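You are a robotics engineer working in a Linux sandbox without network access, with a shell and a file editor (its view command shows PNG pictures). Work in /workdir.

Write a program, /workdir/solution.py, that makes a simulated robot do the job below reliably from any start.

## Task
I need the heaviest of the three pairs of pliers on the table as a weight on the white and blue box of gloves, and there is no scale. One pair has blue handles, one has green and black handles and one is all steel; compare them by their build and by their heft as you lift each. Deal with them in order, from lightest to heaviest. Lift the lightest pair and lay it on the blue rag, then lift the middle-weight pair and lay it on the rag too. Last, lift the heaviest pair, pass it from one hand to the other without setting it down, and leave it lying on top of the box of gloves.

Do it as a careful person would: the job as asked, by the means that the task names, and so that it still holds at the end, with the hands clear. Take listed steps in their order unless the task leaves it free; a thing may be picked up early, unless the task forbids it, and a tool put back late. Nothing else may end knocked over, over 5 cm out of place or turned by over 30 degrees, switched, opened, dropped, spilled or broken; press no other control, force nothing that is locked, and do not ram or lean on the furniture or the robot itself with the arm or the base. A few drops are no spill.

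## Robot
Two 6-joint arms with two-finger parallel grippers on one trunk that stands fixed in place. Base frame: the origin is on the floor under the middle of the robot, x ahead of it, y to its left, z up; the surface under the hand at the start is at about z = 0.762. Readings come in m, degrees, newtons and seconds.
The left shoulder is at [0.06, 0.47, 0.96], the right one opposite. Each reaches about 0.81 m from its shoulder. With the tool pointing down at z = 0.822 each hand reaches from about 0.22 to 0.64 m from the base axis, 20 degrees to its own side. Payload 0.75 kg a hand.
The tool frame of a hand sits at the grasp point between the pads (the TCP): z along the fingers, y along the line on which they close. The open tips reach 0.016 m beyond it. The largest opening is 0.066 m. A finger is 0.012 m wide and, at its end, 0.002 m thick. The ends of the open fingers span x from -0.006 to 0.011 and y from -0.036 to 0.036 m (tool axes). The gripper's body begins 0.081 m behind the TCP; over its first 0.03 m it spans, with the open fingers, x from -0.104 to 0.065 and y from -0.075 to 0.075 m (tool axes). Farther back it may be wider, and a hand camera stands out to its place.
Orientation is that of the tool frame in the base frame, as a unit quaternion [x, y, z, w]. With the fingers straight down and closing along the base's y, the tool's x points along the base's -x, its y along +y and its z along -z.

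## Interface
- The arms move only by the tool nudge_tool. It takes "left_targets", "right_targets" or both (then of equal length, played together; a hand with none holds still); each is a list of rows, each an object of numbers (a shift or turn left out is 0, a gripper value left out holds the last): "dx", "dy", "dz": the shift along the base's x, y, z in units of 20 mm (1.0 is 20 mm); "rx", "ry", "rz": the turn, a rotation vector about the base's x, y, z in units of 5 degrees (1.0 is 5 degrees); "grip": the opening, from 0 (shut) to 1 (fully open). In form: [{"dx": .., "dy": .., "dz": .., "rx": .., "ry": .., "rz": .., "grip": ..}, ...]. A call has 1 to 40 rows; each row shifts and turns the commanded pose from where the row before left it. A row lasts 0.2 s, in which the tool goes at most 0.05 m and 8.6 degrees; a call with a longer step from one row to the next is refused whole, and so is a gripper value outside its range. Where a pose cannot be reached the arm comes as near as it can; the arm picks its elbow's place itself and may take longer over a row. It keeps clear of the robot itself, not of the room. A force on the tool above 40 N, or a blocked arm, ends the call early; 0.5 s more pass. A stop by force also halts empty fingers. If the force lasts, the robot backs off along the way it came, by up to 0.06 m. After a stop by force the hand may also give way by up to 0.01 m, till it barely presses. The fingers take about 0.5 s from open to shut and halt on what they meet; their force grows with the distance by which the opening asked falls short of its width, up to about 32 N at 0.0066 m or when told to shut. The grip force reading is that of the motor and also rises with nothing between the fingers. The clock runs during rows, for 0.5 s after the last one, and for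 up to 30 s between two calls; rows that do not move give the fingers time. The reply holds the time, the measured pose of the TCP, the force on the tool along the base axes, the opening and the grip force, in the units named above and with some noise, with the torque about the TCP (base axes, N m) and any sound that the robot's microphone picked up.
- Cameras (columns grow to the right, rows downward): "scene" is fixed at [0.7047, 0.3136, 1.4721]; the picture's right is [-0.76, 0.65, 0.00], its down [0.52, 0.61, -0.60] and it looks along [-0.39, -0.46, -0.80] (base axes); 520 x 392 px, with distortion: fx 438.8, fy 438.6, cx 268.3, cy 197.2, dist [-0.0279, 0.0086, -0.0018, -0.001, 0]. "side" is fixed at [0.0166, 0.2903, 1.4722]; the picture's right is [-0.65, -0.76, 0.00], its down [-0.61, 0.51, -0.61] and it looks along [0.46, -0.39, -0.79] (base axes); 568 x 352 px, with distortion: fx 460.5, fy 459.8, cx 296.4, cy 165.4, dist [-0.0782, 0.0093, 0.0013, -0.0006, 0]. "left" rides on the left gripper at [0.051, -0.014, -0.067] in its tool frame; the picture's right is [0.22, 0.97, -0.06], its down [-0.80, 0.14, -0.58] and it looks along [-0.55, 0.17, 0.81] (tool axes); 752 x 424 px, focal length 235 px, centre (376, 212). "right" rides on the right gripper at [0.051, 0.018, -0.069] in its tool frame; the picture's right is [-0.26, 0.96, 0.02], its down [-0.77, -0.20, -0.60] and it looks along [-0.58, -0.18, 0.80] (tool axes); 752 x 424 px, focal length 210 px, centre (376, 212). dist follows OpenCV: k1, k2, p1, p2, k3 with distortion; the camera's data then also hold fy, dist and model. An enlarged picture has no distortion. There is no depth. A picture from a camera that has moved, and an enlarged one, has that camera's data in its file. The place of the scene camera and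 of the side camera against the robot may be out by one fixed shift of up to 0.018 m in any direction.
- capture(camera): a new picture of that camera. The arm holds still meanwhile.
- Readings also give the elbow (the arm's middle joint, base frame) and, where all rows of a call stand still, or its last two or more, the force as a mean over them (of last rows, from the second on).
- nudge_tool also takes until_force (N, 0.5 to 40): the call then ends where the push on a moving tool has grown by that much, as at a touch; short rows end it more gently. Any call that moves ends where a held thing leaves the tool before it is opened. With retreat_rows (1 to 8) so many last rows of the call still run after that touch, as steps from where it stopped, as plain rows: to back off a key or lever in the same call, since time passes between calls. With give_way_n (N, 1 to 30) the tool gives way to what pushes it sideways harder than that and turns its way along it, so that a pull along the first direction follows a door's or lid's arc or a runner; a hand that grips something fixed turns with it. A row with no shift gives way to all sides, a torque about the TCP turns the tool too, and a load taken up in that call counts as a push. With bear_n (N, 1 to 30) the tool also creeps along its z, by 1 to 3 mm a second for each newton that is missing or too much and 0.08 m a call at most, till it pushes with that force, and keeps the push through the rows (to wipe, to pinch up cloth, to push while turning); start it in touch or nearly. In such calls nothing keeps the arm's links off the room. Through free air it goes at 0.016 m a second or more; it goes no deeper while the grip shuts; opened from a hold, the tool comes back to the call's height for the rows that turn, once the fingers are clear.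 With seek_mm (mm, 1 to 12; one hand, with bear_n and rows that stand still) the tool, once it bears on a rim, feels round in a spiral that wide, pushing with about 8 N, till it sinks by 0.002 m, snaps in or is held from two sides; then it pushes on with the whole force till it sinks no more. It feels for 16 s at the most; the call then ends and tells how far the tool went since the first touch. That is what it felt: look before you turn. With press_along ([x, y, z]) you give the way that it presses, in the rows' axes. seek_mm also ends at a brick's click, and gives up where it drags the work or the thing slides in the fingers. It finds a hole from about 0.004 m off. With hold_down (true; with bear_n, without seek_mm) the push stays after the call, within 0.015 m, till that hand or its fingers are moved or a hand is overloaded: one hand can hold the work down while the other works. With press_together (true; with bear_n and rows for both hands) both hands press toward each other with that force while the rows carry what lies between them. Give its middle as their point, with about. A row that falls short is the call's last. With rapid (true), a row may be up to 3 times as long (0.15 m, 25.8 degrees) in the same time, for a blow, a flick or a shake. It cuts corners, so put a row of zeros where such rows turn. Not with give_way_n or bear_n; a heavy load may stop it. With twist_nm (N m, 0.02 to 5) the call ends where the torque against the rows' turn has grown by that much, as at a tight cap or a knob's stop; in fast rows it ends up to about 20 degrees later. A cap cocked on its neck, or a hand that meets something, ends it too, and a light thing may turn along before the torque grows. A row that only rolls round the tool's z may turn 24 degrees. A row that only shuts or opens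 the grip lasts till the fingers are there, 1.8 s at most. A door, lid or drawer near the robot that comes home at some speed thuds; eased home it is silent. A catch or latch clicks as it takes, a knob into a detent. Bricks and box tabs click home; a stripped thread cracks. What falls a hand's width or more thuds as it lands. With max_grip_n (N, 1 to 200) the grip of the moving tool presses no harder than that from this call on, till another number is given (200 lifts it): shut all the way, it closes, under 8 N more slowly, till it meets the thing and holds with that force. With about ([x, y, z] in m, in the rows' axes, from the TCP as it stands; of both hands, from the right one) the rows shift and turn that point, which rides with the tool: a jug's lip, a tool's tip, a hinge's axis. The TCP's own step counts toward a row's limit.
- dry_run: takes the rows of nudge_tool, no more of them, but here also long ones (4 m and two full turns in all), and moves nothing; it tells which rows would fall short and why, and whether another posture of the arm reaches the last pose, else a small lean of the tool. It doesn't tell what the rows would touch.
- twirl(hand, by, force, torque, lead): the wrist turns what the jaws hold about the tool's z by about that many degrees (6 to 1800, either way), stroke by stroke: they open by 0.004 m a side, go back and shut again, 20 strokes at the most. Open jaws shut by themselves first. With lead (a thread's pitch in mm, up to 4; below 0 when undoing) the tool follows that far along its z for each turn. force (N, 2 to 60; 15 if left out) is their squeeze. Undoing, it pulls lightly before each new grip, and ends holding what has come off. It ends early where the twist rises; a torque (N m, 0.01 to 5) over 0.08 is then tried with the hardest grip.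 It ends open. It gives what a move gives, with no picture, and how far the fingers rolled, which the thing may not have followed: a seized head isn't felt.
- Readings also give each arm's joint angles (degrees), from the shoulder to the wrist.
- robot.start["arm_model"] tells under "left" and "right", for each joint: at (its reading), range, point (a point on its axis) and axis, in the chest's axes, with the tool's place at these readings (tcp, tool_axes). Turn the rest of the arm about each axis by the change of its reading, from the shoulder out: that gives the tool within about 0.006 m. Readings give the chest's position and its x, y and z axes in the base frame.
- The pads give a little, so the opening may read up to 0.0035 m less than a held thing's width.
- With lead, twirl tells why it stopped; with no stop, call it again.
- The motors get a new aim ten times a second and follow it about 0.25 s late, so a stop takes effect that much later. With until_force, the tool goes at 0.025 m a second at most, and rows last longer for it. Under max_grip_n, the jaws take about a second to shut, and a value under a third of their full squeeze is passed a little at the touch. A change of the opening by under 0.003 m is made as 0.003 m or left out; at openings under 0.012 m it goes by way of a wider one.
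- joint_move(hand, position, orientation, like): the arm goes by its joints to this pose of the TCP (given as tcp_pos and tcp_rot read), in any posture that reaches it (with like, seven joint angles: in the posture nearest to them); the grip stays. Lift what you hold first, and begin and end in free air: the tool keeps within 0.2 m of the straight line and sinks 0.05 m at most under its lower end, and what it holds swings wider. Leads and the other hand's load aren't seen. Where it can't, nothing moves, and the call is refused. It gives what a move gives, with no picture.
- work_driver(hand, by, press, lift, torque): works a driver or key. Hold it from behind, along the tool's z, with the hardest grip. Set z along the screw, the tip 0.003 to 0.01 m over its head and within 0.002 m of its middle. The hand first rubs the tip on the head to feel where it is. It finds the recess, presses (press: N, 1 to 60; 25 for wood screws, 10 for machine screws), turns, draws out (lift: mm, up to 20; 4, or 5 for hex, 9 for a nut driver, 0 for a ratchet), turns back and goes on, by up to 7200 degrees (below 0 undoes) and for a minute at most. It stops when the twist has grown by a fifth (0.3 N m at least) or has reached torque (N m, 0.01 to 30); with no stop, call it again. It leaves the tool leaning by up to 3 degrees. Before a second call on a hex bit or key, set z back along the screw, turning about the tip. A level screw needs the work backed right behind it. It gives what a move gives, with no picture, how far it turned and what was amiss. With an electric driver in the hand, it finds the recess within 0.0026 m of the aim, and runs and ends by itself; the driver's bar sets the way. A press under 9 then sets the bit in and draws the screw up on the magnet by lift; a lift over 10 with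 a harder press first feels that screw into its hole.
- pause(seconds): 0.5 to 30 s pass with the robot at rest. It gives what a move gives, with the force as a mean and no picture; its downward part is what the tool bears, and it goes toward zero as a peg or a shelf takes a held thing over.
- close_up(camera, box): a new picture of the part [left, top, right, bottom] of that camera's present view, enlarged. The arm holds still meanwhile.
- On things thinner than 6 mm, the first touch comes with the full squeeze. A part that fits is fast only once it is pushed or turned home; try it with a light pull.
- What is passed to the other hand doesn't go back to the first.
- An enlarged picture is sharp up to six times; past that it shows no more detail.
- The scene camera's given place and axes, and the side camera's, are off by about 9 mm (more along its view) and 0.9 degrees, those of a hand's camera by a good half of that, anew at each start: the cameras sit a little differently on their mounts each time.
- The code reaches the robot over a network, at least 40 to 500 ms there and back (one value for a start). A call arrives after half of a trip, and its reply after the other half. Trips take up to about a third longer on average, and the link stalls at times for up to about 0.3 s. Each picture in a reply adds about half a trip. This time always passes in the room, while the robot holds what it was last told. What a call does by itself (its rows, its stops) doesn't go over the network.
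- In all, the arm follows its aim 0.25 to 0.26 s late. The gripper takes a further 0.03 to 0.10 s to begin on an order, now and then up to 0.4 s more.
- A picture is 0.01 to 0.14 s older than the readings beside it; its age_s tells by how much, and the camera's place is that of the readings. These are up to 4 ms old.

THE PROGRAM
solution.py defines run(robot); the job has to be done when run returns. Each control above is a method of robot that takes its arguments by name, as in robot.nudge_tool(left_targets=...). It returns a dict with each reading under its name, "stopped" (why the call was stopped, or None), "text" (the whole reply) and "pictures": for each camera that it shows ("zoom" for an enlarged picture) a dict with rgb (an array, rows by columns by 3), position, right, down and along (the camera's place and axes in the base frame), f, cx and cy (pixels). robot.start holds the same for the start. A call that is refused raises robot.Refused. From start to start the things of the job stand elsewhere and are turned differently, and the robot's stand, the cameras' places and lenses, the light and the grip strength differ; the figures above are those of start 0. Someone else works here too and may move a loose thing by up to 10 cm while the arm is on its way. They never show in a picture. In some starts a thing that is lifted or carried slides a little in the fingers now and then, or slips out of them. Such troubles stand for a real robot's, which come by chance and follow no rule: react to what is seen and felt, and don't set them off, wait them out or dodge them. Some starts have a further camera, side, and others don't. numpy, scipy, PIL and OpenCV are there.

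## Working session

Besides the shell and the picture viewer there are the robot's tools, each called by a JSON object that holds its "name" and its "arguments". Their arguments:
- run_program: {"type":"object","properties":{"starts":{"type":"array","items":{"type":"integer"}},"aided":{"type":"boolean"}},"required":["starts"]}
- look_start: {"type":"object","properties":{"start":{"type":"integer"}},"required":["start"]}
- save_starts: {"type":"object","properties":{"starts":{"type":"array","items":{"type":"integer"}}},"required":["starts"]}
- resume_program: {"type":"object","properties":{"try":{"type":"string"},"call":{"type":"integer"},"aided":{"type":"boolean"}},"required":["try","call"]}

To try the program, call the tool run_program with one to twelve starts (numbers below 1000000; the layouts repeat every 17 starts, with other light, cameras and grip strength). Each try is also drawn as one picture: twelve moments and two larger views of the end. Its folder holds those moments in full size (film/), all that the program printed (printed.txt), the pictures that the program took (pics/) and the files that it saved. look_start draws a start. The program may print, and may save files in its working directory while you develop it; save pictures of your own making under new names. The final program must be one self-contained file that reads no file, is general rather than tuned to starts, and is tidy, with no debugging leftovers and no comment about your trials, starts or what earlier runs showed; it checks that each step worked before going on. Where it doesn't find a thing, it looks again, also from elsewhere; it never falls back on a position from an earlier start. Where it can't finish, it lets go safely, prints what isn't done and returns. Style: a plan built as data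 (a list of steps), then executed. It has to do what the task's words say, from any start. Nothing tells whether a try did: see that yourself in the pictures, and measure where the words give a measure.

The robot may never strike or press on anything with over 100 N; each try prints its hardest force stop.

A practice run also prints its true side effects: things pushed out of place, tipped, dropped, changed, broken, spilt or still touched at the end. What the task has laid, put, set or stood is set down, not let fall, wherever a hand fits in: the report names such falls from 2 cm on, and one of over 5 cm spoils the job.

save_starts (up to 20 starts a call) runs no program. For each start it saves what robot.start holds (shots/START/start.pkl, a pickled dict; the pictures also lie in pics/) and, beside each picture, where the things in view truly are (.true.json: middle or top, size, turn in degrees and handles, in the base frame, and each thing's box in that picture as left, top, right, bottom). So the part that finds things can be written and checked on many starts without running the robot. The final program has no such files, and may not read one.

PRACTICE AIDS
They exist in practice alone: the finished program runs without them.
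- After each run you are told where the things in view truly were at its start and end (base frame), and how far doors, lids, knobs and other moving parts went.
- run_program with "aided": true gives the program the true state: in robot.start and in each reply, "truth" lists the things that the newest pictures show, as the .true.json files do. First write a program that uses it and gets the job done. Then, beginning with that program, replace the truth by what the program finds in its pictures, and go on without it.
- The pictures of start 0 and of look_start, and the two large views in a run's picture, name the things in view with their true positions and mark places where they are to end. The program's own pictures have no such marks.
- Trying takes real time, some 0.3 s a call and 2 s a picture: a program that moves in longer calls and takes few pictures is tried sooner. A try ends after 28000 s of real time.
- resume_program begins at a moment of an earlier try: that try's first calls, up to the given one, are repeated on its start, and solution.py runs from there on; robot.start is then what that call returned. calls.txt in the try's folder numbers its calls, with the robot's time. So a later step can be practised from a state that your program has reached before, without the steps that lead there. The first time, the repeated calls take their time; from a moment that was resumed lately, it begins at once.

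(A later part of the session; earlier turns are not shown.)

{"name": "run_program", "arguments": {"starts": [53,54,55,57,58,61,63,67,1001,20003,300007,654321]}}

```text
start 53: the program ran to its end; ended at 413 s after 233 calls; force stops 0; side effects: none; picture: runs/013_start53/film.png
truly, at the start (base frame, m): small blue pliers middle [0.402, 0.109, 0.77], turned 3.0 degrees; blue rag middle [0.352, 0.212, 0.769], its own corners [[0.256, 0.276, 0.769], [0.288, 0.121, 0.769], [0.442, 0.151, 0.772], [0.411, 0.305, 0.769]], 100% lying open; green handled pliers middle [0.291, -0.053, 0.771], turned 91.0 degrees; multitool pliers middle [0.517, 0.126, 0.774], turned 24.0 degrees; box of nitrile gloves middle [0.457, -0.108, 0.799], turned -1.0 degrees; green handled pliers handle middle [0.28, -0.045, 0.771], turned to 0.0 degrees (shut 0.0, open 32.0); cleaner spray trigger middle [0.615, 0.289, 0.946], turned to -0.0 degrees (shut 0.0, open 20.0); medium flat screwdriver bit middle [0.482, -0.271, 0.771], turned 140.0 degrees; small blue pliers handle middle [0.411, 0.12, 0.77], turned to 0.0 degrees (shut 0.0, open 32.0); cleaner spray middle [0.608, 0.259, 0.878], turned -104.0 degrees; large cross screwdriver bit middle [0.491, -0.295, 0.771], turned -170.0 degrees; folded used tissue middle [0.407, -0.324, 0.77], its own corners [[0.397, -0.292, 0.768], [0.395, -0.292, 0.769], [0.395, -0.293, 0.769], [0.398, -0.292, 0.77]], 29% lying open; bit extension middle [0.505, -0.294, 0.772], turned -82.0 degrees; sandpaper sheet middle [0.566, -0.255, 0.766], its own corners [[0.559, -0.199, 0.766], [0.51, -0.266, 0.766], [0.572, -0.312, 0.766], [0.622, -0.245, 0.766]], 100% lying open; black reel crank middle [0.63, -0.116, 0.777], turned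 to 0.0 degrees (shut 0.0, open 360.0); greasy tissue shred middle [0.561, -0.302, 0.768], turned 2.0 degrees
truly, at the end (base frame, m): small blue pliers middle [0.321, 0.202, 0.774], turned -60.0 degrees; blue rag middle [0.353, 0.211, 0.769], its own corners [[0.261, 0.272, 0.769], [0.286, 0.122, 0.769], [0.438, 0.149, 0.772], [0.415, 0.302, 0.769]], 100% lying open; green handled pliers middle [0.391, 0.221, 0.775], turned 103.0 degrees; multitool pliers middle [0.438, -0.117, 0.84], turned 16.0 degrees; box of nitrile gloves middle [0.458, -0.107, 0.799], turned -1.0 degrees; greasy tissue shred middle [0.323, -0.489, 0.771], turned -124.0 degrees; greasy tissue wad middle [0.358, -0.508, 0.771]; sandpaper strip middle [0.337, -0.518, 0.768], turned -120.0 degrees; greasy tissue shred middle [0.38, -0.463, 0.771], turned -167.0 degrees; sandpaper strip middle [0.37, -0.486, 0.768], turned -132.0 degrees; red screwdriver middle [0.394, -0.535, 0.774], turned -173.0 degrees; greasy tissue shred middle [0.398, -0.493, 0.771], turned -166.0 degrees; aluminium work tray middle [0.407, -0.443, 0.778], turned -85.0 degrees; sandpaper strip middle [0.334, -0.556, 0.769], turned -49.0 degrees; sandpaper strip middle [0.318, -0.561, 0.768], turned -96.0 degrees; greasy tissue shred middle [0.415, -0.446, 0.77], turned 169.0 degrees
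truly, parts that move: green handled pliers handle turns from 0 (shut) to 32 (open) degrees: 0 at the start, 0 to 0 on the way, -0 at the end; cleaner spray trigger turns from 0 (shut) to 20 (open) degrees: -0 at the start, -0 to -0 on the way, -0 at the end; small blue pliers handle turns from 0 (shut) to 32 (open) degrees: 0 at the start, 0 to 0 on the way, -0 at the end; black reel crank turns from 0 (shut) to 360 (open) degrees: 0 at the start, 0 to 0 on the way, 0 at the end; multitool handle turns from 42 (shut) to 0 (open) degrees: 0 at the start, 0 to 42 on the way, 42 at the end; black reel rotor turns from 0 (shut) to 360 (open) degrees: 0 at the start, 0 to 0 on the way, 0 at the end; black reel spool turns from 0 (shut) to 360 (open) degrees: -0 at the start, -0 to -0 on the way, -0 at the end

start 54: the program ran to its end; ended at 485 s after 237 calls; force stops 0; side effects: none; picture: runs/013_start54/film.png
truly, at the start (base frame, m): small blue pliers middle [0.438, -0.033, 0.759], turned 85.0 degrees; blue rag middle [0.441, 0.181, 0.759], its own corners [[0.358, 0.26, 0.758], [0.362, 0.103, 0.759], [0.519, 0.104, 0.762], [0.516, 0.261, 0.759]], 100% lying open; green handled pliers middle [0.398, 0.027, 0.76], turned 82.0 degrees; multitool pliers middle [0.619, 0.088, 0.763], turned 118.0 degrees; box of nitrile gloves middle [0.49, -0.177, 0.788], turned -171.0 degrees; green handled pliers handle middle [0.388, 0.038, 0.76], turned to 0.0 degrees (shut 0.0, open 32.0); small blue pliers handle middle [0.428, -0.024, 0.759], turned to 0.0 degrees (shut 0.0, open 32.0); cleaner spray trigger middle [0.679, 0.255, 0.936], turned to -0.0 degrees (shut 0.0, open 20.0); cleaner spray middle [0.655, 0.236, 0.868], turned -143.0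 degrees; folded used tissue middle [0.399, -0.357, 0.76], its own corners [[0.395, -0.324, 0.758], [0.393, -0.324, 0.758], [0.392, -0.324, 0.759], [0.395, -0.324, 0.759]], 29% lying open; multitool handle middle [0.651, 0.13, 0.764], turned to 0.0 degrees (shut 42.0, open 0.0); medium flat screwdriver bit middle [0.482, -0.318, 0.761], turned 130.0 degrees; large cross screwdriver bit middle [0.487, -0.343, 0.761], turned 180.0 degrees
truly, at the end (base frame, m): small blue pliers middle [0.474, 0.185, 0.764], turned 111.0 degrees; blue rag middle [0.443, 0.183, 0.759], its own corners [[0.362, 0.261, 0.758], [0.367, 0.103, 0.759], [0.52, 0.112, 0.761], [0.515, 0.263, 0.759]], 100% lying open; green handled pliers middle [0.413, 0.175, 0.764], turned -82.0 degrees; multitool pliers middle [0.488, -0.146, 0.829], turned -151.0 degrees; box of nitrile gloves middle [0.49, -0.177, 0.788], turned -171.0 degrees; greasy tissue shred middle [0.348, -0.489, 0.761], turned -177.0 degrees; greasy tissue shred middle [0.287, -0.504, 0.76], turned -135.0 degrees; aluminium work tray middle [0.378, -0.474, 0.768], turned -95.0 degrees; sandpaper strip middle [0.334, -0.51, 0.758], turned -142.0 degrees; greasy tissue wad middle [0.318, -0.529, 0.761]; greasy tissue shred middle [0.385, -0.478, 0.759], turned 158.0 degrees; greasy tissue shred middle [0.36, -0.521, 0.761], turned -176.0 degrees; sandpaper strip middle [0.296, -0.535, 0.758], turned -131.0 degrees; red screwdriver middle [0.348, -0.562, 0.764], turned 177.0 degrees; sandpaper strip middle [0.379, -0.511, 0.758], turned -164.0 degrees; spool shaft middle [0.393, -0.522, 0.759], turned -145.0 degrees
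truly, parts that move: green handled pliers handle turns from 0 (shut) to 32 (open) degrees: 0 at the start, 0 to 0 on the way, -0 at the end; small blue pliers handle turns from 0 (shut) to 32 (open) degrees: 0 at the start, 0 to 0 on the way, -0 at the end; cleaner spray trigger turns from 0 (shut) to 20 (open) degrees: -0 at the start, -0 to -0 on the way, -0 at the end; multitool handle turns from 42 (shut) to 0 (open) degrees: 0 at the start, 0 to 12.2 on the way, 1.4 at the end; black reel crank turns from 0 (shut) to 360 (open) degrees: 0 at the start, 0 to 0 on the way, 0 at the end; black reel rotor turns from 0 (shut) to 360 (open) degrees: 0 at the start, 0 to 0 on the way, 0 at the end; gold spooled reel crank turns from 0 (shut) to 360 (open) degrees: 0 at the start, 0 to 0 on the way, 0 at the end

start 55: the program ran to its end; ended at 459 s after 240 calls; force stops 0; side effects: none; picture: runs/013_start55/film.png
truly, at the start (base frame, m): small blue pliers middle [0.386, 0.004, 0.764], turned 78.0 degrees; blue rag middle [0.371, 0.169, 0.763], its own corners [[0.285, 0.244, 0.763], [0.297, 0.087, 0.763], [0.453, 0.097, 0.766], [0.442, 0.253, 0.763]], 100% lying open; green handled pliers middle [0.273, -0.017, 0.765], turned 83.0 degrees; multitool pliers middle [0.525, 0.092, 0.768], turned 2.0 degrees; box of nitrile gloves middle [0.41, -0.177, 0.793], turned -91.0 degrees; green handled pliers handle middle [0.263, -0.007, 0.765], turned to 0.0 degrees (shut 0.0, open 32.0); small blue pliers handle middle [0.378, 0.015, 0.764], turned to 0.0 degrees (shut 0.0, open 32.0); cleaner spray trigger middle [0.625, 0.234, 0.94], turned to -0.0 degrees (shut 0.0, open 20.0); medium flat screwdriver bit middle [0.437, -0.327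, 0.765], turned 133.0 degrees; cleaner spray middle [0.609, 0.208, 0.872], turned -121.0 degrees; multitool handle middle [0.549, 0.044, 0.768], turned to 0.0 degrees (shut 42.0, open 0.0); folded used tissue middle [0.356, -0.369, 0.764], its own corners [[0.351, -0.336, 0.762], [0.348, -0.337, 0.763], [0.348, -0.337, 0.763], [0.351, -0.337, 0.764]], 29% lying open; large cross screwdriver bit middle [0.443, -0.352, 0.765], turned -177.0 degrees; bit extension middle [0.457, -0.353, 0.766], turned -90.0 degrees; sandpaper sheet middle [0.522, -0.322, 0.76], its own corners [[0.523, -0.265, 0.76], [0.466, -0.325, 0.76], [0.522, -0.379, 0.76], [0.579, -0.319, 0.76]], 100% lying open; open reel housing middle [0.408, -0.428, 0.771], turned -118.0 degrees
truly, at the end (base frame, m): small blue pliers middle [0.34, 0.162, 0.768], turned -73.0 degrees; blue rag middle [0.373, 0.169, 0.763], its own corners [[0.286, 0.242, 0.763], [0.298, 0.087, 0.763], [0.454, 0.098, 0.766], [0.443, 0.253, 0.763]], 100% lying open; green handled pliers middle [0.4, 0.177, 0.769], turned -75.0 degrees; multitool pliers middle [0.433, -0.184, 0.834], turned 105.0 degrees; box of nitrile gloves middle [0.41, -0.177, 0.793], turned -91.0 degrees; aluminium work tray middle [0.341, -0.488, 0.772], turned -92.0 degrees; greasy tissue shred middle [0.311, -0.504, 0.765], turned -174.0 degrees; greasy tissue shred middle [0.348, -0.492, 0.764], turned 161.0 degrees; sandpaper strip middle [0.298, -0.526, 0.762], turned -140.0 degrees; greasy tissue shred middle [0.325, -0.536, 0.765], turned -173.0 degrees; sandpaper strip middle [0.344, -0.525, 0.762], turned -161.0 degrees; greasy tissue wad middle [0.284, -0.546, 0.765]; greasy tissue shred middle [0.251, -0.522, 0.765], turned -132.0 degrees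; spool shaft middle [0.358, -0.535, 0.764], turned -142.0 degrees; cover screw middle [0.399, -0.453, 0.764], turned -90.0 degrees; sandpaper strip middle [0.393, -0.485, 0.762], turned 162.0 degrees
truly, parts that move: green handled pliers handle turns from 0 (shut) to 32 (open) degrees: 0 at the start, 0 to 0 on the way, -0 at the end; small blue pliers handle turns from 0 (shut) to 32 (open) degrees: 0 at the start, 0 to 0 on the way, -0 at the end; cleaner spray trigger turns from 0 (shut) to 20 (open) degrees: -0 at the start, -0 to -0 on the way, -0 at the end; multitool handle turns from 42 (shut) to 0 (open) degrees: 0 at the start, 0 to 13.4 on the way, 0 at the end; black reel crank turns from 0 (shut) to 360 (open) degrees: 0 at the start, 0 to 0 on the way, 0 at the end; gold spooled reel crank turns from 0 (shut) to 360 (open) degrees: 0 at the start, 0 to 0 on the way, 0 at the end

start 57: the program ran to its end; ended at 495 s after 245 calls; force stops 0; side effects: none; picture: runs/013_start57/film.png
truly, at the start (base frame, m): small blue pliers middle [0.402, 0.061, 0.767], turned -152.0 degrees; blue rag middle [0.46, 0.218, 0.766], its own corners [[0.375, 0.294, 0.766], [0.384, 0.137, 0.766], [0.538, 0.144, 0.768], [0.533, 0.3, 0.766]], 100% lying open; green handled pliers middle [0.442, -0.014, 0.768], turned 5.0 degrees; multitool pliers middle [0.626, 0.097, 0.771], turned -167.0 degrees; box of nitrile gloves middle [0.517, -0.139, 0.796], turned 168.0 degrees; green handled pliers handle middle [0.45, -0.002, 0.768], turned to 0.0 degrees (shut 0.0, open 32.0); small blue pliers handle middle [0.399, 0.048, 0.767], turned to 0.0 degrees (shut 0.0, open 32.0); folded used tissue middle [0.434, -0.321, 0.767], its own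 corners [[0.43, -0.288, 0.765], [0.427, -0.288, 0.766], [0.427, -0.288, 0.766], [0.43, -0.288, 0.767]], 29% lying open; large cross screwdriver bit middle [0.522, -0.305, 0.768], turned -178.0 degrees; bit extension middle [0.536, -0.306, 0.769], turned -91.0 degrees; black reel crank middle [0.656, -0.185, 0.774], turned to 0.0 degrees (shut 0.0, open 360.0); sandpaper sheet middle [0.602, -0.277, 0.763], its own corners [[0.603, -0.22, 0.763], [0.545, -0.279, 0.763], [0.6, -0.334, 0.763], [0.659, -0.275, 0.763]], 100% lying open; open reel housing middle [0.485, -0.38, 0.774], turned -119.0 degrees; greasy tissue shred middle [0.59, -0.322, 0.765], turned -6.0 degrees; black reel middle [0.712, -0.196, 0.812], turned 45.0 degrees; multitool handle middle [0.593, 0.139, 0.771], turned to 0.0 degrees (shut 42.0, open 0.0)
truly, at the end (base frame, m): small blue pliers middle [0.43, 0.22, 0.771], turned -81.0 degrees; blue rag middle [0.459, 0.216, 0.766], its own corners [[0.376, 0.291, 0.766], [0.382, 0.137, 0.766], [0.536, 0.143, 0.772], [0.532, 0.298, 0.766]], 100% lying open; green handled pliers middle [0.491, 0.223, 0.772], turned 91.0 degrees; multitool pliers middle [0.498, -0.154, 0.837], turned -7.0 degrees; box of nitrile gloves middle [0.515, -0.141, 0.796], turned 168.0 degrees; greasy tissue shred middle [0.326, -0.471, 0.768], turned -133.0 degrees; greasy tissue wad middle [0.359, -0.496, 0.768]; sandpaper strip middle [0.337, -0.502, 0.765], turned -129.0 degrees; red screwdriver middle [0.39, -0.527, 0.771], turned 178.0 degrees; sandpaper strip middle [0.374, -0.476, 0.765], turned -141.0 degrees; greasy tissue shred middle [0.387, -0.454, 0.768], turned -176.0 degrees; greasy tissue shred middle [0.4, -0.486, 0.768], turned -174.0 degrees; sandpaper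 strip middle [0.327, -0.539, 0.766], turned -57.0 degrees; sandpaper strip middle [0.311, -0.542, 0.765], turned -105.0 degrees; sandpaper strip middle [0.336, -0.546, 0.765], turned -167.0 degrees; sandpaper strip middle [0.306, -0.553, 0.766], turned -64.0 degrees
truly, parts that move: green handled pliers handle turns from 0 (shut) to 32 (open) degrees: 0 at the start, 0 to 3.6 on the way, 1.3 at the end; small blue pliers handle turns from 0 (shut) to 32 (open) degrees: 0 at the start, 0 to 0 on the way, -0 at the end; black reel crank turns from 0 (shut) to 360 (open) degrees: 0 at the start, 0 to 0 on the way, 0 at the end; multitool handle turns from 42 (shut) to 0 (open) degrees: 0 at the start, 0 to 42 on the way, 0.1 at the end; cleaner spray trigger turns from 0 (shut) to 20 (open) degrees: -0 at the start, -0 to -0 on the way, -0 at the end; black reel bail turns from 0 (shut) to 100 (open) degrees: 0 at the start, 0 to 0 on the way, 0 at the end; black reel rotor turns from 0 (shut) to 360 (open) degrees: 0 at the start, 0 to 0 on the way, 0 at the end; black reel spool turns from 0 (shut) to 360 (open) degrees: -0 at the start, -0 to -0 on the way, -0 at the end

start 58: the program ran to its end; ended at 651 s after 351 calls; force stops 3, the hardest at 40 N; side effects: none; picture: runs/013_start58/film.png
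truly, at the start (base frame, m): small blue pliers middle [0.411, 0.028, 0.765], turned -72.0 degrees; blue rag middle [0.405, 0.192, 0.764], its own corners [[0.319, 0.268, 0.764], [0.33, 0.111, 0.764], [0.486, 0.119, 0.767], [0.476, 0.276, 0.765]], 100% lying open; green handled pliers middle [0.302, 0.012, 0.766], turned 61.0 degrees; multitool pliers middle [0.601, 0.126, 0.769], turned 86.0 degrees; box of nitrile gloves middle [0.415, -0.148, 0.794], turned -174.0 degrees; small blue pliers handle middle [0.423, 0.023, 0.765], turned to 0.0 degrees (shut 0.0, open 32.0); green handled pliers handle middle [0.296, 0.025, 0.766], turned to 0.0 degrees (shut 0.0, open 32.0); cleaner spray trigger middle [0.623, 0.285, 0.941], turned to -0.0 degrees (shut 0.0, open 20.0); black reel crank middle [0.595, -0.149, 0.772], turned to 0.0 degrees (shut 0.0, open 360.0); medium flat screwdriver bit middle [0.467, -0.304, 0.766], turned 132.0 degrees; black reel middle [0.622, -0.199, 0.81], turned -7.0 degrees; large cross screwdriver bit middle [0.473, -0.329, 0.766], turned -178.0 degrees; cleaner spray middle [0.62, 0.254, 0.873], turned -96.0 degrees; bit extension middle [0.487, -0.331, 0.767], turned -90.0 degrees; folded used tissue middle [0.386, -0.346, 0.765], its own corners [[0.381, -0.313, 0.763], [0.378, -0.314, 0.764], [0.378, -0.314, 0.764], [0.381, -0.314, 0.765]], 29% lying open; sandpaper sheet middle [0.552, -0.301, 0.761], its own corners [[0.553, -0.244, 0.761], [0.495, -0.303, 0.761], [0.551, -0.357, 0.761], [0.609, -0.298, 0.761]], 100% lying open
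truly, at the end (base frame, m): small blue pliers middle [0.4, 0.214, 0.769], turned -11.0 degrees; blue rag middle [0.402, 0.19, 0.764], its own corners [[0.321, 0.265, 0.764], [0.328, 0.109, 0.764], [0.48, 0.117, 0.767], [0.472, 0.274, 0.764]], 99% lying open; green handled pliers middle [0.401, 0.161, 0.77], turned -176.0 degrees; multitool pliers middle [0.42, -0.118, 0.835], turned -151.0 degrees; box of nitrile gloves middle [0.415, -0.148, 0.794], turned -174.0 degrees; greasy tissue shred middle [0.28, -0.498, 0.766], turned -132.0 degrees; greasy tissue shred middle [0.34, -0.48, 0.766], turned -175.0 degrees; sandpaper strip middle [0.327, -0.502, 0.763], turned -140.0 degrees; aluminium work tray middle [0.369, -0.465, 0.773], turned -92.0 degrees; greasy tissue wad middle [0.312, -0.522, 0.766]; greasy tissue shred middle [0.377, -0.468, 0.765], turned 161.0 degrees; greasy tissue shred middle [0.353, -0.512, 0.766], turned -174.0 degrees; sandpaper strip middle [0.29, -0.529, 0.763], turned -128.0 degrees; red screwdriver middle [0.344, -0.553, 0.769], turned 179.0 degrees; sandpaper strip middle [0.372, -0.502, 0.763], turned -161.0 degrees; spool shaft middle [0.386, -0.512, 0.765], turned -142.0 degrees
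truly, parts that move: small blue pliers handle turns from 0 (shut) to 32 (open) degrees: 0 at the start, 0 to 0 on the way, -0 at the end; green handled pliers handle turns from 0 (shut) to 32 (open) degrees: 0 at the start, 0 to 0 on the way, -0 at the end; cleaner spray trigger turns from 0 (shut) to 20 (open) degrees: -0 at the start, -0 to -0 on the way, -0 at the end; black reel crank turns from 0 (shut) to 360 (open) degrees: 0 at the start, 0 to 0 on the way, 0 at the end; black reel rotor turns from 0 (shut) to 360 (open) degrees: 0 at the start, 0 to 0 on the way, 0 at the end; multitool handle turns from 42 (shut) to 0 (open) degrees: 0 at the start, 0 to 1.1 on the way, 0 at the end; black reel bail turns from 0 (shut) to 100 (open) degrees: 0 at the start, 0 to 0 on the way, 0 at the end; black reel spool turns from 0 (shut) to 360 (open) degrees: -0 at the start, -0 to -0 on the way, -0 at the end

start 61: the program ran to its end; ended at 503 s after 294 calls; force stops 0; side effects: none; picture: runs/013_start61/film.png
truly, at the start (base frame, m): small blue pliers middle [0.423, -0.231, 0.763], turned -27.0 degrees; blue rag middle [0.433, -0.112, 0.762], its own corners [[0.352, -0.031, 0.762], [0.352, -0.189, 0.762], [0.509, -0.191, 0.765], [0.509, -0.034, 0.763]], 100% lying open; green handled pliers middle [0.347, -0.278, 0.764], turned -95.0 degrees; multitool pliers middle [0.593, -0.257, 0.767], turned 75.0 degrees; box of nitrile gloves middle [0.471, -0.393, 0.792], turned 178.0 degrees; small blue pliers handle middle [0.435, -0.226, 0.763], turned to 0.0 degrees (shut 0.0, open 32.0); green handled pliers handle middle [0.357, -0.288, 0.764], turned to 0.0 degrees (shut 0.0, open 32.0); folded used tissue middle [0.377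, -0.649, 0.763], its own corners [[0.374, -0.615, 0.761], [0.372, -0.616, 0.762], [0.371, -0.616, 0.762], [0.375, -0.616, 0.763]], 29% lying open; large cross screwdriver bit middle [0.465, -0.638, 0.764], turned 178.0 degrees; bit extension middle [0.479, -0.64, 0.766], turned -94.0 degrees; black reel crank middle [0.604, -0.518, 0.771], turned to 0.0 degrees (shut 0.0, open 360.0); open reel housing middle [0.425, -0.711, 0.77], turned -122.0 degrees; sandpaper sheet middle [0.547, -0.614, 0.759], its own corners [[0.552, -0.557, 0.759], [0.49, -0.613, 0.759], [0.542, -0.671, 0.759], [0.604, -0.615, 0.759]], 100% lying open; multitool handle middle [0.646, -0.248, 0.767], turned to 0.0 degrees (shut 42.0, open 0.0)
truly, at the end (base frame, m): small blue pliers middle [0.437, -0.136, 0.767], turned 156.0 degrees; blue rag middle [0.432, -0.109, 0.762], its own corners [[0.35, -0.031, 0.762], [0.355, -0.187, 0.762], [0.509, -0.185, 0.766], [0.501, -0.029, 0.763]], 100% lying open; green handled pliers middle [0.437, -0.084, 0.768], turned 5.0 degrees; multitool pliers middle [0.479, -0.366, 0.833], turned -165.0 degrees; box of nitrile gloves middle [0.471, -0.393, 0.792], turned 178.0 degrees; multitool handle middle [0.469, -0.418, 0.833], turned to 0.8 degrees (shut 42.0, open 0.0); folded used tissue middle [0.377, -0.649, 0.763], its own corners [[0.374, -0.615, 0.761], [0.372, -0.616, 0.762], [0.371, -0.616, 0.762], [0.375, -0.616, 0.763]], 29% lying open; medium flat screwdriver bit middle [0.461, -0.612, 0.764], turned 128.0 degrees; large cross screwdriver bit middle [0.465, -0.638, 0.764], turned 178.0 degrees; bit extension middle [0.479, -0.64, 0.766], turned -94.0 degrees; open reel housing middle [0.425, -0.711, 0.77], turned -122.0 degrees; black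 reel crank middle [0.604, -0.518, 0.771], turned to 0.0 degrees (shut 0.0, open 360.0); sandpaper sheet middle [0.547, -0.614, 0.759], its own corners [[0.552, -0.557, 0.759], [0.49, -0.613, 0.759], [0.542, -0.671, 0.759], [0.604, -0.615, 0.759]], 100% lying open; small blue pliers handle middle [0.425, -0.142, 0.767], turned to -0.0 degrees (shut 0.0, open 32.0); greasy tissue shred middle [0.532, -0.658, 0.761], turned -9.0 degrees; aluminium work tray middle [0.353, -0.766, 0.771], turned -96.0 degrees
truly, parts that move: small blue pliers handle turns from 0 (shut) to 32 (open) degrees: 0 at the start, 0 to 0 on the way, -0 at the end; green handled pliers handle turns from 0 (shut) to 32 (open) degrees: 0 at the start, 0 to 0 on the way, -0 at the end; black reel crank turns from 0 (shut) to 360 (open) degrees: 0 at the start, 0 to 0 on the way, 0 at the end; multitool handle turns from 42 (shut) to 0 (open) degrees: 0 at the start, 0 to 42 on the way, 0.8 at the end; cleaner spray trigger turns from 0 (shut) to 20 (open) degrees: -0 at the start, -0 to -0 on the way, -0 at the end; black reel bail turns from 0 (shut) to 100 (open) degrees: 0 at the start, 0 to 0 on the way, 0 at the end; black reel rotor turns from 0 (shut) to 360 (open) degrees: 0 at the start, 0 to 0 on the way, 0 at the end; black reel spool turns from 0 (shut) to 360 (open) degrees: -0 at the start, -0 to -0 on the way, -0 at the end

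start 63: the program ran to its end; ended at 384 s after 236 calls; force stops 0; side effects: none; picture: runs/013_start63/film.png
truly, at the start (base frame, m): small blue pliers middle [0.469, -0.038, 0.76], turned 0.0 degrees; blue rag middle [0.44, 0.158, 0.759], its own corners [[0.354, 0.233, 0.759], [0.365, 0.076, 0.759], [0.522, 0.085, 0.762], [0.511, 0.241, 0.76]], 100% lying open; green handled pliers middle [0.47, -0.003, 0.761], turned 9.0 degrees; multitool pliers middle [0.606, 0.056, 0.764], turned 152.0 degrees; box of nitrile gloves middle [0.436, -0.194, 0.789], turned 149.0 degrees; large cross screwdriver bit middle [0.509, -0.364, 0.761], turned -178.0 degrees; folded used tissue middle [0.422, -0.381, 0.76], its own corners [[0.417, -0.348, 0.758], [0.414, -0.348, 0.759], [0.414, -0.349, 0.759], [0.417, -0.349, 0.76]], 29% lying open; bit extension middle [0.523, -0.365, 0.763], turned -90.0 degrees; small blue pliers handle middle [0.477, -0.027, 0.76], turned to 0.0 degrees (shut 0.0, open 32.0); sandpaper sheet middle [0.588, -0.335, 0.756], its own corners [[0.589, -0.278, 0.756], [0.531, -0.337, 0.756], [0.587, -0.392, 0.756], [0.645, -0.332, 0.756]], 100% lying open; green handled pliers handle middle [0.478, 0.01, 0.761], turned to 0.0 degrees (shut 0.0, open 32.0); open reel housing middle [0.474, -0.44, 0.767], turned -118.0 degrees; black reel crank middle [0.69, -0.215, 0.768], turned to 0.0 degrees (shut 0.0, open 360.0); greasy tissue shred middle [0.473, -0.466, 0.76], turned -114.0 degrees; wide flat screwdriver bit middle [0.625, -0.417, 0.761], turned -95.0 degrees; oscillation slider middle [0.507, -0.483, 0.762], turned -104.0 degrees
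truly, at the end (base frame, m): small blue pliers middle [0.429, 0.177, 0.764], turned 0.0 degrees; blue rag middle [0.426, 0.156, 0.759], its own corners [[0.345, 0.232, 0.759], [0.352, 0.075, 0.759], [0.505, 0.092, 0.761], [0.5, 0.236, 0.759]], 98% lying open; green handled pliers middle [0.429, 0.122, 0.765], turned -8.0 degrees; multitool pliers middle [0.459, -0.175, 0.83], turned 167.0 degrees; box of nitrile gloves middle [0.435, -0.193, 0.789], turned 149.0 degrees; greasy tissue shred middle [0.316, -0.533, 0.761], turned -132.0 degrees; greasy tissue shred middle [0.376, -0.515, 0.761], turned -175.0 degrees; aluminium work tray middle [0.406, -0.499, 0.768], turned -92.0 degrees; sandpaper strip middle [0.363, -0.537, 0.758], turned -140.0 degrees; greasy tissue shred middle [0.413, -0.503, 0.76], turned 161.0 degrees; greasy tissue wad middle [0.348, -0.557, 0.761]; folded used tissue middle [0.422, -0.381, 0.76], its own corners [[0.417, -0.348, 0.758], [0.414, -0.348, 0.759], [0.414, -0.349, 0.759], [0.417, -0.349, 0.76]], 29% lying open; sandpaper strip middle [0.327, -0.564, 0.758], turned -128.0 degrees; greasy tissue shred middle [0.39, -0.547, 0.761], turned -174.0 degrees; sandpaper strip middle [0.408, -0.537, 0.758], turned -161.0 degrees; red screwdriver middle [0.38, -0.588, 0.764], turned 179.0 degrees
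truly, parts that move: small blue pliers handle turns from 0 (shut) to 32 (open) degrees: 0 at the start, 0 to 0 on the way, 0 at the end; green handled pliers handle turns from 0 (shut) to 32 (open) degrees: 0 at the start, 0 to 4.3 on the way, 3.6 at the end; black reel crank turns from 0 (shut) to 360 (open) degrees: 0 at the start, 0 to 0 on the way, 0 at the end; cleaner spray trigger turns from 0 (shut) to 20 (open) degrees: -0 at the start, -0 to -0 on the way, -0 at the end; multitool handle turns from 42 (shut) to 0 (open) degrees: 0 at the start, 0 to 0.9 on the way, 0.1 at the end

start 67: the program ran to its end; ended at 459 s after 227 calls; force stops 0; side effects: none; picture: runs/013_start67/film.png
truly, at the start (base frame, m): small blue pliers middle [0.318, 0.136, 0.761], turned -168.0 degrees; blue rag middle [0.371, 0.265, 0.76], its own corners [[0.275, 0.327, 0.76], [0.309, 0.173, 0.761], [0.462, 0.204, 0.763], [0.429, 0.358, 0.761]], 100% lying open; green handled pliers middle [0.311, 0.073, 0.762], turned -29.0 degrees; multitool pliers middle [0.485, 0.135, 0.765], turned -3.0 degrees; box of nitrile gloves middle [0.402, -0.064, 0.79], turned 1.0 degrees; cleaner spray trigger middle [0.616, 0.364, 0.938], turned to -0.0 degrees (shut 0.0, open 20.0); cleaner spray middle [0.605, 0.336, 0.87], turned -112.0 degrees; green handled pliers handle middle [0.324, 0.079, 0.762], turned to 0.0 degrees (shut 0.0, open 32.0); small blue pliers handle middle [0.311, 0.124, 0.761], turned to 0.0 degrees (shut 0.0, open 32.0); jar lid middle [0.707, 0.225, 0.853], turned -118.0 degrees; multitool handle middle [0.505, 0.085, 0.765], turned to 0.0 degrees (shut 42.0, open 0.0); waste oil jar middle [0.707, 0.225, 0.806], turned -118.0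 degrees; oil bottle cap middle [0.755, 0.351, 0.855], turned -101.0 degrees; folded used tissue middle [0.432, -0.271, 0.762], its own corners [[0.422, -0.239, 0.76], [0.419, -0.239, 0.76], [0.419, -0.24, 0.76], [0.422, -0.239, 0.761]], 29% lying open; medium flat screwdriver bit middle [0.506, -0.217, 0.763], turned 141.0 degrees; large cross screwdriver bit middle [0.515, -0.241, 0.763], turned -169.0 degrees
truly, at the end (base frame, m): small blue pliers middle [0.398, 0.268, 0.766], turned -75.0 degrees; blue rag middle [0.367, 0.263, 0.76], its own corners [[0.272, 0.325, 0.76], [0.306, 0.172, 0.761], [0.459, 0.204, 0.764], [0.425, 0.355, 0.761]], 100% lying open; green handled pliers middle [0.344, 0.258, 0.766], turned 98.0 degrees; multitool pliers middle [0.415, -0.047, 0.831], turned -140.0 degrees; box of nitrile gloves middle [0.402, -0.064, 0.79], turned 1.0 degrees; greasy tissue shred middle [0.349, -0.437, 0.762], turned -124.0 degrees; sandpaper strip middle [0.364, -0.466, 0.76], turned -120.0 degrees; red screwdriver middle [0.421, -0.482, 0.766], turned -172.0 degrees; greasy tissue wad middle [0.385, -0.456, 0.762]; sandpaper strip middle [0.345, -0.509, 0.76], turned -96.0 degrees; sandpaper strip middle [0.361, -0.503, 0.76], turned -48.0 degrees; sandpaper strip middle [0.342, -0.521, 0.76], turned -55.0 degrees; sandpaper strip middle [0.337, -0.529, 0.76], turned -48.0 degrees; sandpaper strip middle [0.371, -0.509, 0.76], turned -157.0 degrees; sandpaper strip middle [0.362, -0.52, 0.76], turned -95.0 degrees; sandpaper strip middle [0.397, -0.434, 0.76], turned -131.0 degrees
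truly, parts that move: cleaner spray trigger turns from 0 (shut) to 20 (open) degrees: -0 at the start, -0 to -0 on the way, -0 at the end; green handled pliers handle turns from 0 (shut) to 32 (open) degrees: 0 at the start, 0 to 0 on the way, -0 at the end; small blue pliers handle turns from 0 (shut) to 32 (open) degrees: 0 at the start, 0 to 0 on the way, -0 at the end; multitool handle turns from 42 (shut) to 0 (open) degrees: 0 at the start, 0 to 42 on the way, 42 at the end; black reel crank turns from 0 (shut) to 360 (open) degrees: 0 at the start, 0 to 0 on the way, 0 at the end

start 1001: the program ran to its end; ended at 342 s after 227 calls; force stops 0; side effects: none; picture: runs/013_start1001/film.png
truly, at the start (base frame, m): small blue pliers middle [0.422, 0.034, 0.761], turned -95.0 degrees; blue rag middle [0.39, 0.182, 0.76], its own corners [[0.305, 0.259, 0.76], [0.314, 0.102, 0.76], [0.47, 0.108, 0.763], [0.462, 0.265, 0.76]], 100% lying open; green handled pliers middle [0.345, 0.007, 0.762], turned -42.0 degrees; multitool pliers middle [0.545, 0.062, 0.765], turned -180.0 degrees; box of nitrile gloves middle [0.436, -0.167, 0.79], turned 139.0 degrees; cleaner spray trigger middle [0.637, 0.283, 0.937], turned to -0.0 degrees (shut 0.0, open 20.0); cleaner spray middle [0.609, 0.269, 0.869], turned -153.0 degrees; multitool handle middle [0.522, 0.11, 0.765], turned to 0.0 degrees (shut 42.0, open 0.0); green handled pliers handle middle [0.359, 0.01, 0.762], turned to 0.0 degrees (shut 0.0, open 32.0); small blue pliers handle middle [0.431, 0.024, 0.761], turned to 0.0 degrees (shut 0.0, open 32.0); medium flat screwdriver bit middle [0.446, -0.315, 0.762], turned 131.0 degrees; folded used tissue middle [0.364, -0.356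, 0.761], its own corners [[0.36, -0.323, 0.759], [0.357, -0.323, 0.76], [0.357, -0.324, 0.76], [0.36, -0.324, 0.761]], 29% lying open; large cross screwdriver bit middle [0.452, -0.34, 0.762], turned -178.0 degrees; bit extension middle [0.466, -0.342, 0.763], turned -91.0 degrees; jar lid middle [0.684, 0.052, 0.852], turned -37.0 degrees; black reel crank middle [0.595, -0.206, 0.768], turned to 0.0 degrees (shut 0.0, open 360.0)
truly, at the end (base frame, m): small blue pliers middle [0.428, 0.178, 0.765], turned 106.0 degrees; blue rag middle [0.39, 0.182, 0.76], its own corners [[0.308, 0.26, 0.76], [0.314, 0.103, 0.76], [0.468, 0.11, 0.764], [0.464, 0.262, 0.761]], 100% lying open; green handled pliers middle [0.36, 0.167, 0.766], turned -91.0 degrees; multitool pliers middle [0.452, -0.144, 0.831], turned 156.0 degrees; box of nitrile gloves middle [0.436, -0.167, 0.79], turned 139.0 degrees; aluminium work tray middle [0.347, -0.474, 0.769], turned -93.0 degrees; greasy tissue shred middle [0.317, -0.49, 0.762], turned -176.0 degrees; greasy tissue shred middle [0.354, -0.478, 0.761], turned 160.0 degrees; sandpaper strip middle [0.304, -0.512, 0.759], turned -141.0 degrees; greasy tissue shred middle [0.33, -0.522, 0.762], turned -174.0 degrees; sandpaper strip middle [0.349, -0.511, 0.759], turned -162.0 degrees; greasy tissue shred middle [0.257, -0.507, 0.762], turned -133.0 degrees; greasy tissue wad middle [0.289, -0.531, 0.762]; folded used tissue middle [0.364, -0.356, 0.761], its own corners [[0.36, -0.323, 0.759], [0.357, -0.323, 0.76], [0.357, -0.324, 0.76], [0.36, -0.324, 0.761]], 29% lying open; spool shaft middle [0.363, -0.522, 0.761], turned -143.0 degrees; sandpaper strip middle [0.4, -0.473, 0.759], turned 161.0 degrees
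truly, parts that move: cleaner spray trigger turns from 0 (shut) to 20 (open) degrees: -0 at the start, -0 to -0 on the way, -0 at the end; multitool handle turns from 42 (shut) to 0 (open) degrees: 0 at the start, 0 to 0.1 on the way, 0.1 at the end; green handled pliers handle turns from 0 (shut) to 32 (open) degrees: 0 at the start, 0 to 0 on the way, -0 at the end; small blue pliers handle turns from 0 (shut) to 32 (open) degrees: 0 at the start, 0 to 0 on the way, -0 at the end; black reel crank turns from 0 (shut) to 360 (open) degrees: 0 at the start, 0 to 0 on the way, 0 at the end; black reel bail turns from 0 (shut) to 100 (open) degrees: 0 at the start, 0 to 0 on the way, 0 at the end; black reel spool turns from 0 (shut) to 360 (open) degrees: -0 at the start, -0 to -0 on the way, -0 at the end; black reel drag knob turns from 0 (shut) to 270 (open) degrees: 90 at the start, 90 to 90 on the way, 90 at the end

start 20003: the program ran to its end; ended at 428 s after 238 calls; force stops 0; side effects: none; picture: runs/013_start20003/film.png
truly, at the start (base frame, m): small blue pliers middle [0.415, 0.0, 0.768], turned 78.0 degrees; blue rag middle [0.44, 0.199, 0.768], its own corners [[0.357, 0.278, 0.768], [0.362, 0.121, 0.768], [0.519, 0.123, 0.771], [0.514, 0.28, 0.768]], 100% lying open; green handled pliers middle [0.464, 0.035, 0.769], turned 82.0 degrees; multitool pliers middle [0.575, 0.044, 0.773], turned 108.0 degrees; box of nitrile gloves middle [0.426, -0.155, 0.798], turned 165.0 degrees; small blue pliers handle middle [0.407, 0.011, 0.769], turned to 0.0 degrees (shut 0.0, open 32.0); green handled pliers handle middle [0.454, 0.045, 0.769], turned to 0.0 degrees (shut 0.0, open 32.0); folded used tissue middle [0.402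, -0.338, 0.769], its own corners [[0.398, -0.305, 0.767], [0.395, -0.305, 0.767], [0.395, -0.306, 0.768], [0.398, -0.306, 0.768]], 29% lying open; medium flat screwdriver bit middle [0.485, -0.299, 0.77], turned 130.0 degrees; multitool handle middle [0.614, 0.081, 0.773], turned to 0.0 degrees (shut 42.0, open 0.0); large cross screwdriver bit middle [0.49, -0.324, 0.77], turned -180.0 degrees; bit extension middle [0.504, -0.326, 0.771], turned -92.0 degrees
truly, at the end (base frame, m): small blue pliers middle [0.463, 0.203, 0.773], turned -95.0 degrees; blue rag middle [0.438, 0.2, 0.768], its own corners [[0.354, 0.277, 0.768], [0.362, 0.122, 0.768], [0.517, 0.125, 0.771], [0.51, 0.279, 0.768]], 100% lying open; green handled pliers middle [0.413, 0.209, 0.773], turned 89.0 degrees; multitool pliers middle [0.423, -0.179, 0.839], turned 7.0 degrees; box of nitrile gloves middle [0.426, -0.155, 0.798], turned 165.0 degrees; greasy tissue shred middle [0.29, -0.486, 0.77], turned -134.0 degrees; greasy tissue shred middle [0.351, -0.471, 0.77], turned -177.0 degrees; greasy tissue wad middle [0.322, -0.511, 0.77]; sandpaper strip middle [0.338, -0.492, 0.767], turned -142.0 degrees; aluminium work tray middle [0.381, -0.456, 0.777], turned -94.0 degrees; sandpaper strip middle [0.3, -0.517, 0.767], turned -130.0 degrees; greasy tissue shred middle [0.364, -0.503, 0.77], turned -176.0 degrees; red screwdriver middle [0.352, -0.544, 0.773], turned 177.0 degrees; greasy tissue shred middle [0.389, -0.46, 0.768], turned 159.0 degrees; cover screw middle [0.4, -0.453, 0.768], turned -165.0 degrees; sandpaper strip middle [0.383, -0.493, 0.767], turned -163.0 degrees
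truly, parts that move: small blue pliers handle turns from 0 (shut) to 32 (open) degrees: 0 at the start, 0 to 0 on the way, -0 at the end; green handled pliers handle turns from 0 (shut) to 32 (open) degrees: 0 at the start, 0 to 0 on the way, -0 at the end; multitool handle turns from 42 (shut) to 0 (open) degrees: 0 at the start, 0 to 0 on the way, 0 at the end; black reel crank turns from 0 (shut) to 360 (open) degrees: 0 at the start, 0 to 0 on the way, 0 at the end; black reel drag knob turns from 0 (shut) to 270 (open) degrees: 90 at the start, 90 to 90 on the way, 90 at the end; black reel bail turns from 0 (shut) to 100 (open) degrees: 0 at the start, 0 to 0 on the way, 0 at the end; black reel spool turns from 0 (shut) to 360 (open) degrees: -0 at the start, -0 to -0 on the way, -0 at the end; black reel rotor turns from 0 (shut) to 360 (open) degrees: 0 at the start, 0 to 0 on the way, 0 at the end

start 300007: the program ran to its end; ended at 380 s after 232 calls; force stops 0; side effects: none; picture: runs/013_start300007/film.png
truly, at the start (base frame, m): small blue pliers middle [0.422, 0.063, 0.769], turned -110.0 degrees; blue rag middle [0.402, 0.216, 0.768], its own corners [[0.313, 0.288, 0.768], [0.33, 0.132, 0.768], [0.486, 0.146, 0.771], [0.47, 0.302, 0.769]], 100% lying open; green handled pliers middle [0.309, 0.05, 0.77], turned 45.0 degrees; multitool pliers middle [0.589, -0.005, 0.773], turned 105.0 degrees; box of nitrile gloves middle [0.361, -0.13, 0.798], turned 35.0 degrees; cleaner spray trigger middle [0.592, 0.323, 0.946], turned to -0.0 degrees (shut 0.0, open 20.0); cleaner spray middle [0.607, 0.296, 0.878], turned -59.0 degrees; small blue pliers handle middle [0.429, 0.051, 0.769], turned to 0.0 degrees (shut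 0.0, open 32.0); green handled pliers handle middle [0.307, 0.065, 0.77], turned to 0.0 degrees (shut 0.0, open 32.0); medium flat screwdriver bit middle [0.482, -0.278, 0.77], turned 134.0 degrees; folded used tissue middle [0.402, -0.323, 0.77], its own corners [[0.396, -0.29, 0.768], [0.393, -0.291, 0.768], [0.393, -0.291, 0.768], [0.396, -0.291, 0.769]], 29% lying open; large cross screwdriver bit middle [0.489, -0.303, 0.77], turned -176.0 degrees; bit extension middle [0.503, -0.304, 0.772], turned -88.0 degrees; multitool handle middle [0.631, 0.029, 0.773], turned to 0.0 degrees (shut 42.0, open 0.0); black reel crank middle [0.617, -0.163, 0.777], turned to 0.0 degrees (shut 0.0, open 360.0); sandpaper sheet middle [0.567, -0.271, 0.765], its own corners [[0.566, -0.214, 0.765], [0.51, -0.276, 0.765], [0.568, -0.328, 0.765], [0.624, -0.267, 0.765]], 100% lying open
truly, at the end (base frame, m): small blue pliers middle [0.377, 0.211, 0.774], turned 90.0 degrees; blue rag middle [0.404, 0.216, 0.768], its own corners [[0.315, 0.287, 0.768], [0.334, 0.131, 0.768], [0.488, 0.148, 0.771], [0.471, 0.301, 0.769]], 100% lying open; green handled pliers middle [0.435, 0.21, 0.774], turned -87.0 degrees; multitool pliers middle [0.369, -0.158, 0.839], turned 53.0 degrees; box of nitrile gloves middle [0.361, -0.129, 0.798], turned 35.0 degrees; greasy tissue shred middle [0.302, -0.479, 0.77], turned -130.0 degrees; greasy tissue wad middle [0.335, -0.502, 0.77]; red screwdriver middle [0.368, -0.532, 0.774], turned -179.0 degrees; sandpaper strip middle [0.313, -0.509, 0.767], turned -126.0 degrees; sandpaper strip middle [0.349, -0.481, 0.767], turned -138.0 degrees; greasy tissue shred middle [0.361, -0.459, 0.77], turned -173.0 degrees; greasy tissue shred middle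 [0.376, -0.49, 0.771], turned -172.0 degrees; sandpaper strip middle [0.306, -0.546, 0.768], turned -54.0 degrees; sandpaper strip middle [0.29, -0.55, 0.767], turned -102.0 degrees; sandpaper strip middle [0.315, -0.553, 0.767], turned -164.0 degrees; aluminium work tray middle [0.39, -0.442, 0.778], turned -90.0 degrees
truly, parts that move: cleaner spray trigger turns from 0 (shut) to 20 (open) degrees: -0 at the start, -0 to -0 on the way, -0 at the end; small blue pliers handle turns from 0 (shut) to 32 (open) degrees: 0 at the start, 0 to 0 on the way, 0 at the end; green handled pliers handle turns from 0 (shut) to 32 (open) degrees: 0 at the start, 0 to 0 on the way, -0 at the end; multitool handle turns from 42 (shut) to 0 (open) degrees: 0 at the start, 0 to 0 on the way, 0 at the end; black reel crank turns from 0 (shut) to 360 (open) degrees: 0 at the start, 0 to 0 on the way, 0 at the end; black reel bail turns from 0 (shut) to 100 (open) degrees: 0 at the start, 0 to 0 on the way, 0 at the end; black reel drag knob turns from 0 (shut) to 270 (open) degrees: 90 at the start, 90 to 90 on the way, 90 at the end; black reel spool turns from 0 (shut) to 360 (open) degrees: -0 at the start, -0 to -0 on the way, -0 at the end

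start 654321: the program ran to its end; ended at 410 s after 246 calls; force stops 0; side effects: none; picture: runs/013_start654321/film.png
truly, at the start (base frame, m): small blue pliers middle [0.422, 0.063, 0.769], turned -110.0 degrees; blue rag middle [0.402, 0.216, 0.768], its own corners [[0.313, 0.288, 0.768], [0.33, 0.132, 0.768], [0.486, 0.146, 0.771], [0.47, 0.302, 0.769]], 100% lying open; green handled pliers middle [0.309, 0.05, 0.77], turned 45.0 degrees; multitool pliers middle [0.589, -0.005, 0.773], turned 105.0 degrees; box of nitrile gloves middle [0.361, -0.13, 0.798], turned 35.0 degrees; green handled pliers handle middle [0.307, 0.065, 0.77], turned to 0.0 degrees (shut 0.0, open 32.0); small blue pliers handle middle [0.429, 0.051, 0.769], turned to 0.0 degrees (shut 0.0, open 32.0); cleaner spray trigger middle [0.592, 0.323, 0.946], turned to -0.0 degrees (shut 0.0, open 20.0); cleaner spray middle [0.607, 0.296, 0.878], turned -59.0 degrees; folded used tissue middle [0.402, -0.323, 0.77], its own corners [[0.396, -0.29, 0.768], [0.393, -0.291, 0.768], [0.393, -0.291, 0.768], [0.396, -0.291, 0.769]], 29% lying open; medium flat screwdriver bit middle [0.482, -0.278, 0.77], turned 134.0 degrees; multitool handle middle [0.631, 0.029, 0.773], turned to 0.0 degrees (shut 42.0, open 0.0); large cross screwdriver bit middle [0.489, -0.303, 0.77], turned -176.0 degrees; bit extension middle [0.503, -0.304, 0.772], turned -88.0 degrees; black reel crank middle [0.617, -0.163, 0.777], turned to 0.0 degrees (shut 0.0, open 360.0); sandpaper sheet middle [0.567, -0.271, 0.765], its own corners [[0.566, -0.214, 0.765], [0.51, -0.276, 0.765], [0.568, -0.328, 0.765], [0.624, -0.267, 0.765]], 100% lying open
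truly, at the end (base frame, m): small blue pliers middle [0.404, 0.181, 0.774], turned 14.0 degrees; blue rag middle [0.401, 0.212, 0.768], its own corners [[0.318, 0.289, 0.768], [0.327, 0.132, 0.768], [0.48, 0.138, 0.772], [0.472, 0.294, 0.769]], 100% lying open; green handled pliers middle [0.405, 0.243, 0.774], turned 175.0 degrees; multitool pliers middle [0.373, -0.154, 0.839], turned 55.0 degrees; box of nitrile gloves middle [0.361, -0.13, 0.798], turned 35.0 degrees; greasy tissue shred middle [0.302, -0.479, 0.77], turned -130.0 degrees; greasy tissue wad middle [0.335, -0.502, 0.77]; red screwdriver middle [0.368, -0.532, 0.774], turned -179.0 degrees; greasy tissue shred middle [0.361, -0.459, 0.77], turned -173.0 degrees; sandpaper strip middle [0.349, -0.481, 0.767], turned -138.0 degrees; sandpaper strip middle [0.313, -0.509, 0.767], turned -126.0 degrees; greasy tissue shred middle [0.376, -0.49, 0.771], turned -172.0 degrees; aluminium work tray middle [0.39, -0.442, 0.778], turned -90.0 degrees; sandpaper strip middle [0.306, -0.546, 0.768], turned -54.0 degrees; greasy tissue shred middle [0.398, -0.446, 0.769], turned 163.0 degrees; long bamboo skewer middle [0.366, -0.533, 0.769], turned -153.0 degrees
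truly, parts that move: green handled pliers handle turns from 0 (shut) to 32 (open) degrees: 0 at the start, 0 to 0 on the way, -0 at the end; small blue pliers handle turns from 0 (shut) to 32 (open) degrees: 0 at the start, 0 to 0 on the way, -0 at the end; cleaner spray trigger turns from 0 (shut) to 20 (open) degrees: -0 at the start, -0 to -0 on the way, -0 at the end; multitool handle turns from 42 (shut) to 0 (open) degrees: 0 at the start, 0 to 1 on the way, 0 at the end; black reel crank turns from 0 (shut) to 360 (open) degrees: 0 at the start, 0 to 0 on the way, 0 at the end; black reel bail turns from 0 (shut) to 100 (open) degrees: 0 at the start, 0 to 0 on the way, 0 at the end; black reel drag knob turns from 0 (shut) to 270 (open) degrees: 90 at the start, 90 to 90 on the way, 90 at the end; black reel spool turns from 0 (shut) to 360 (open) degrees: -0 at the start, -0 to -0 on the way, -0 at the end
```

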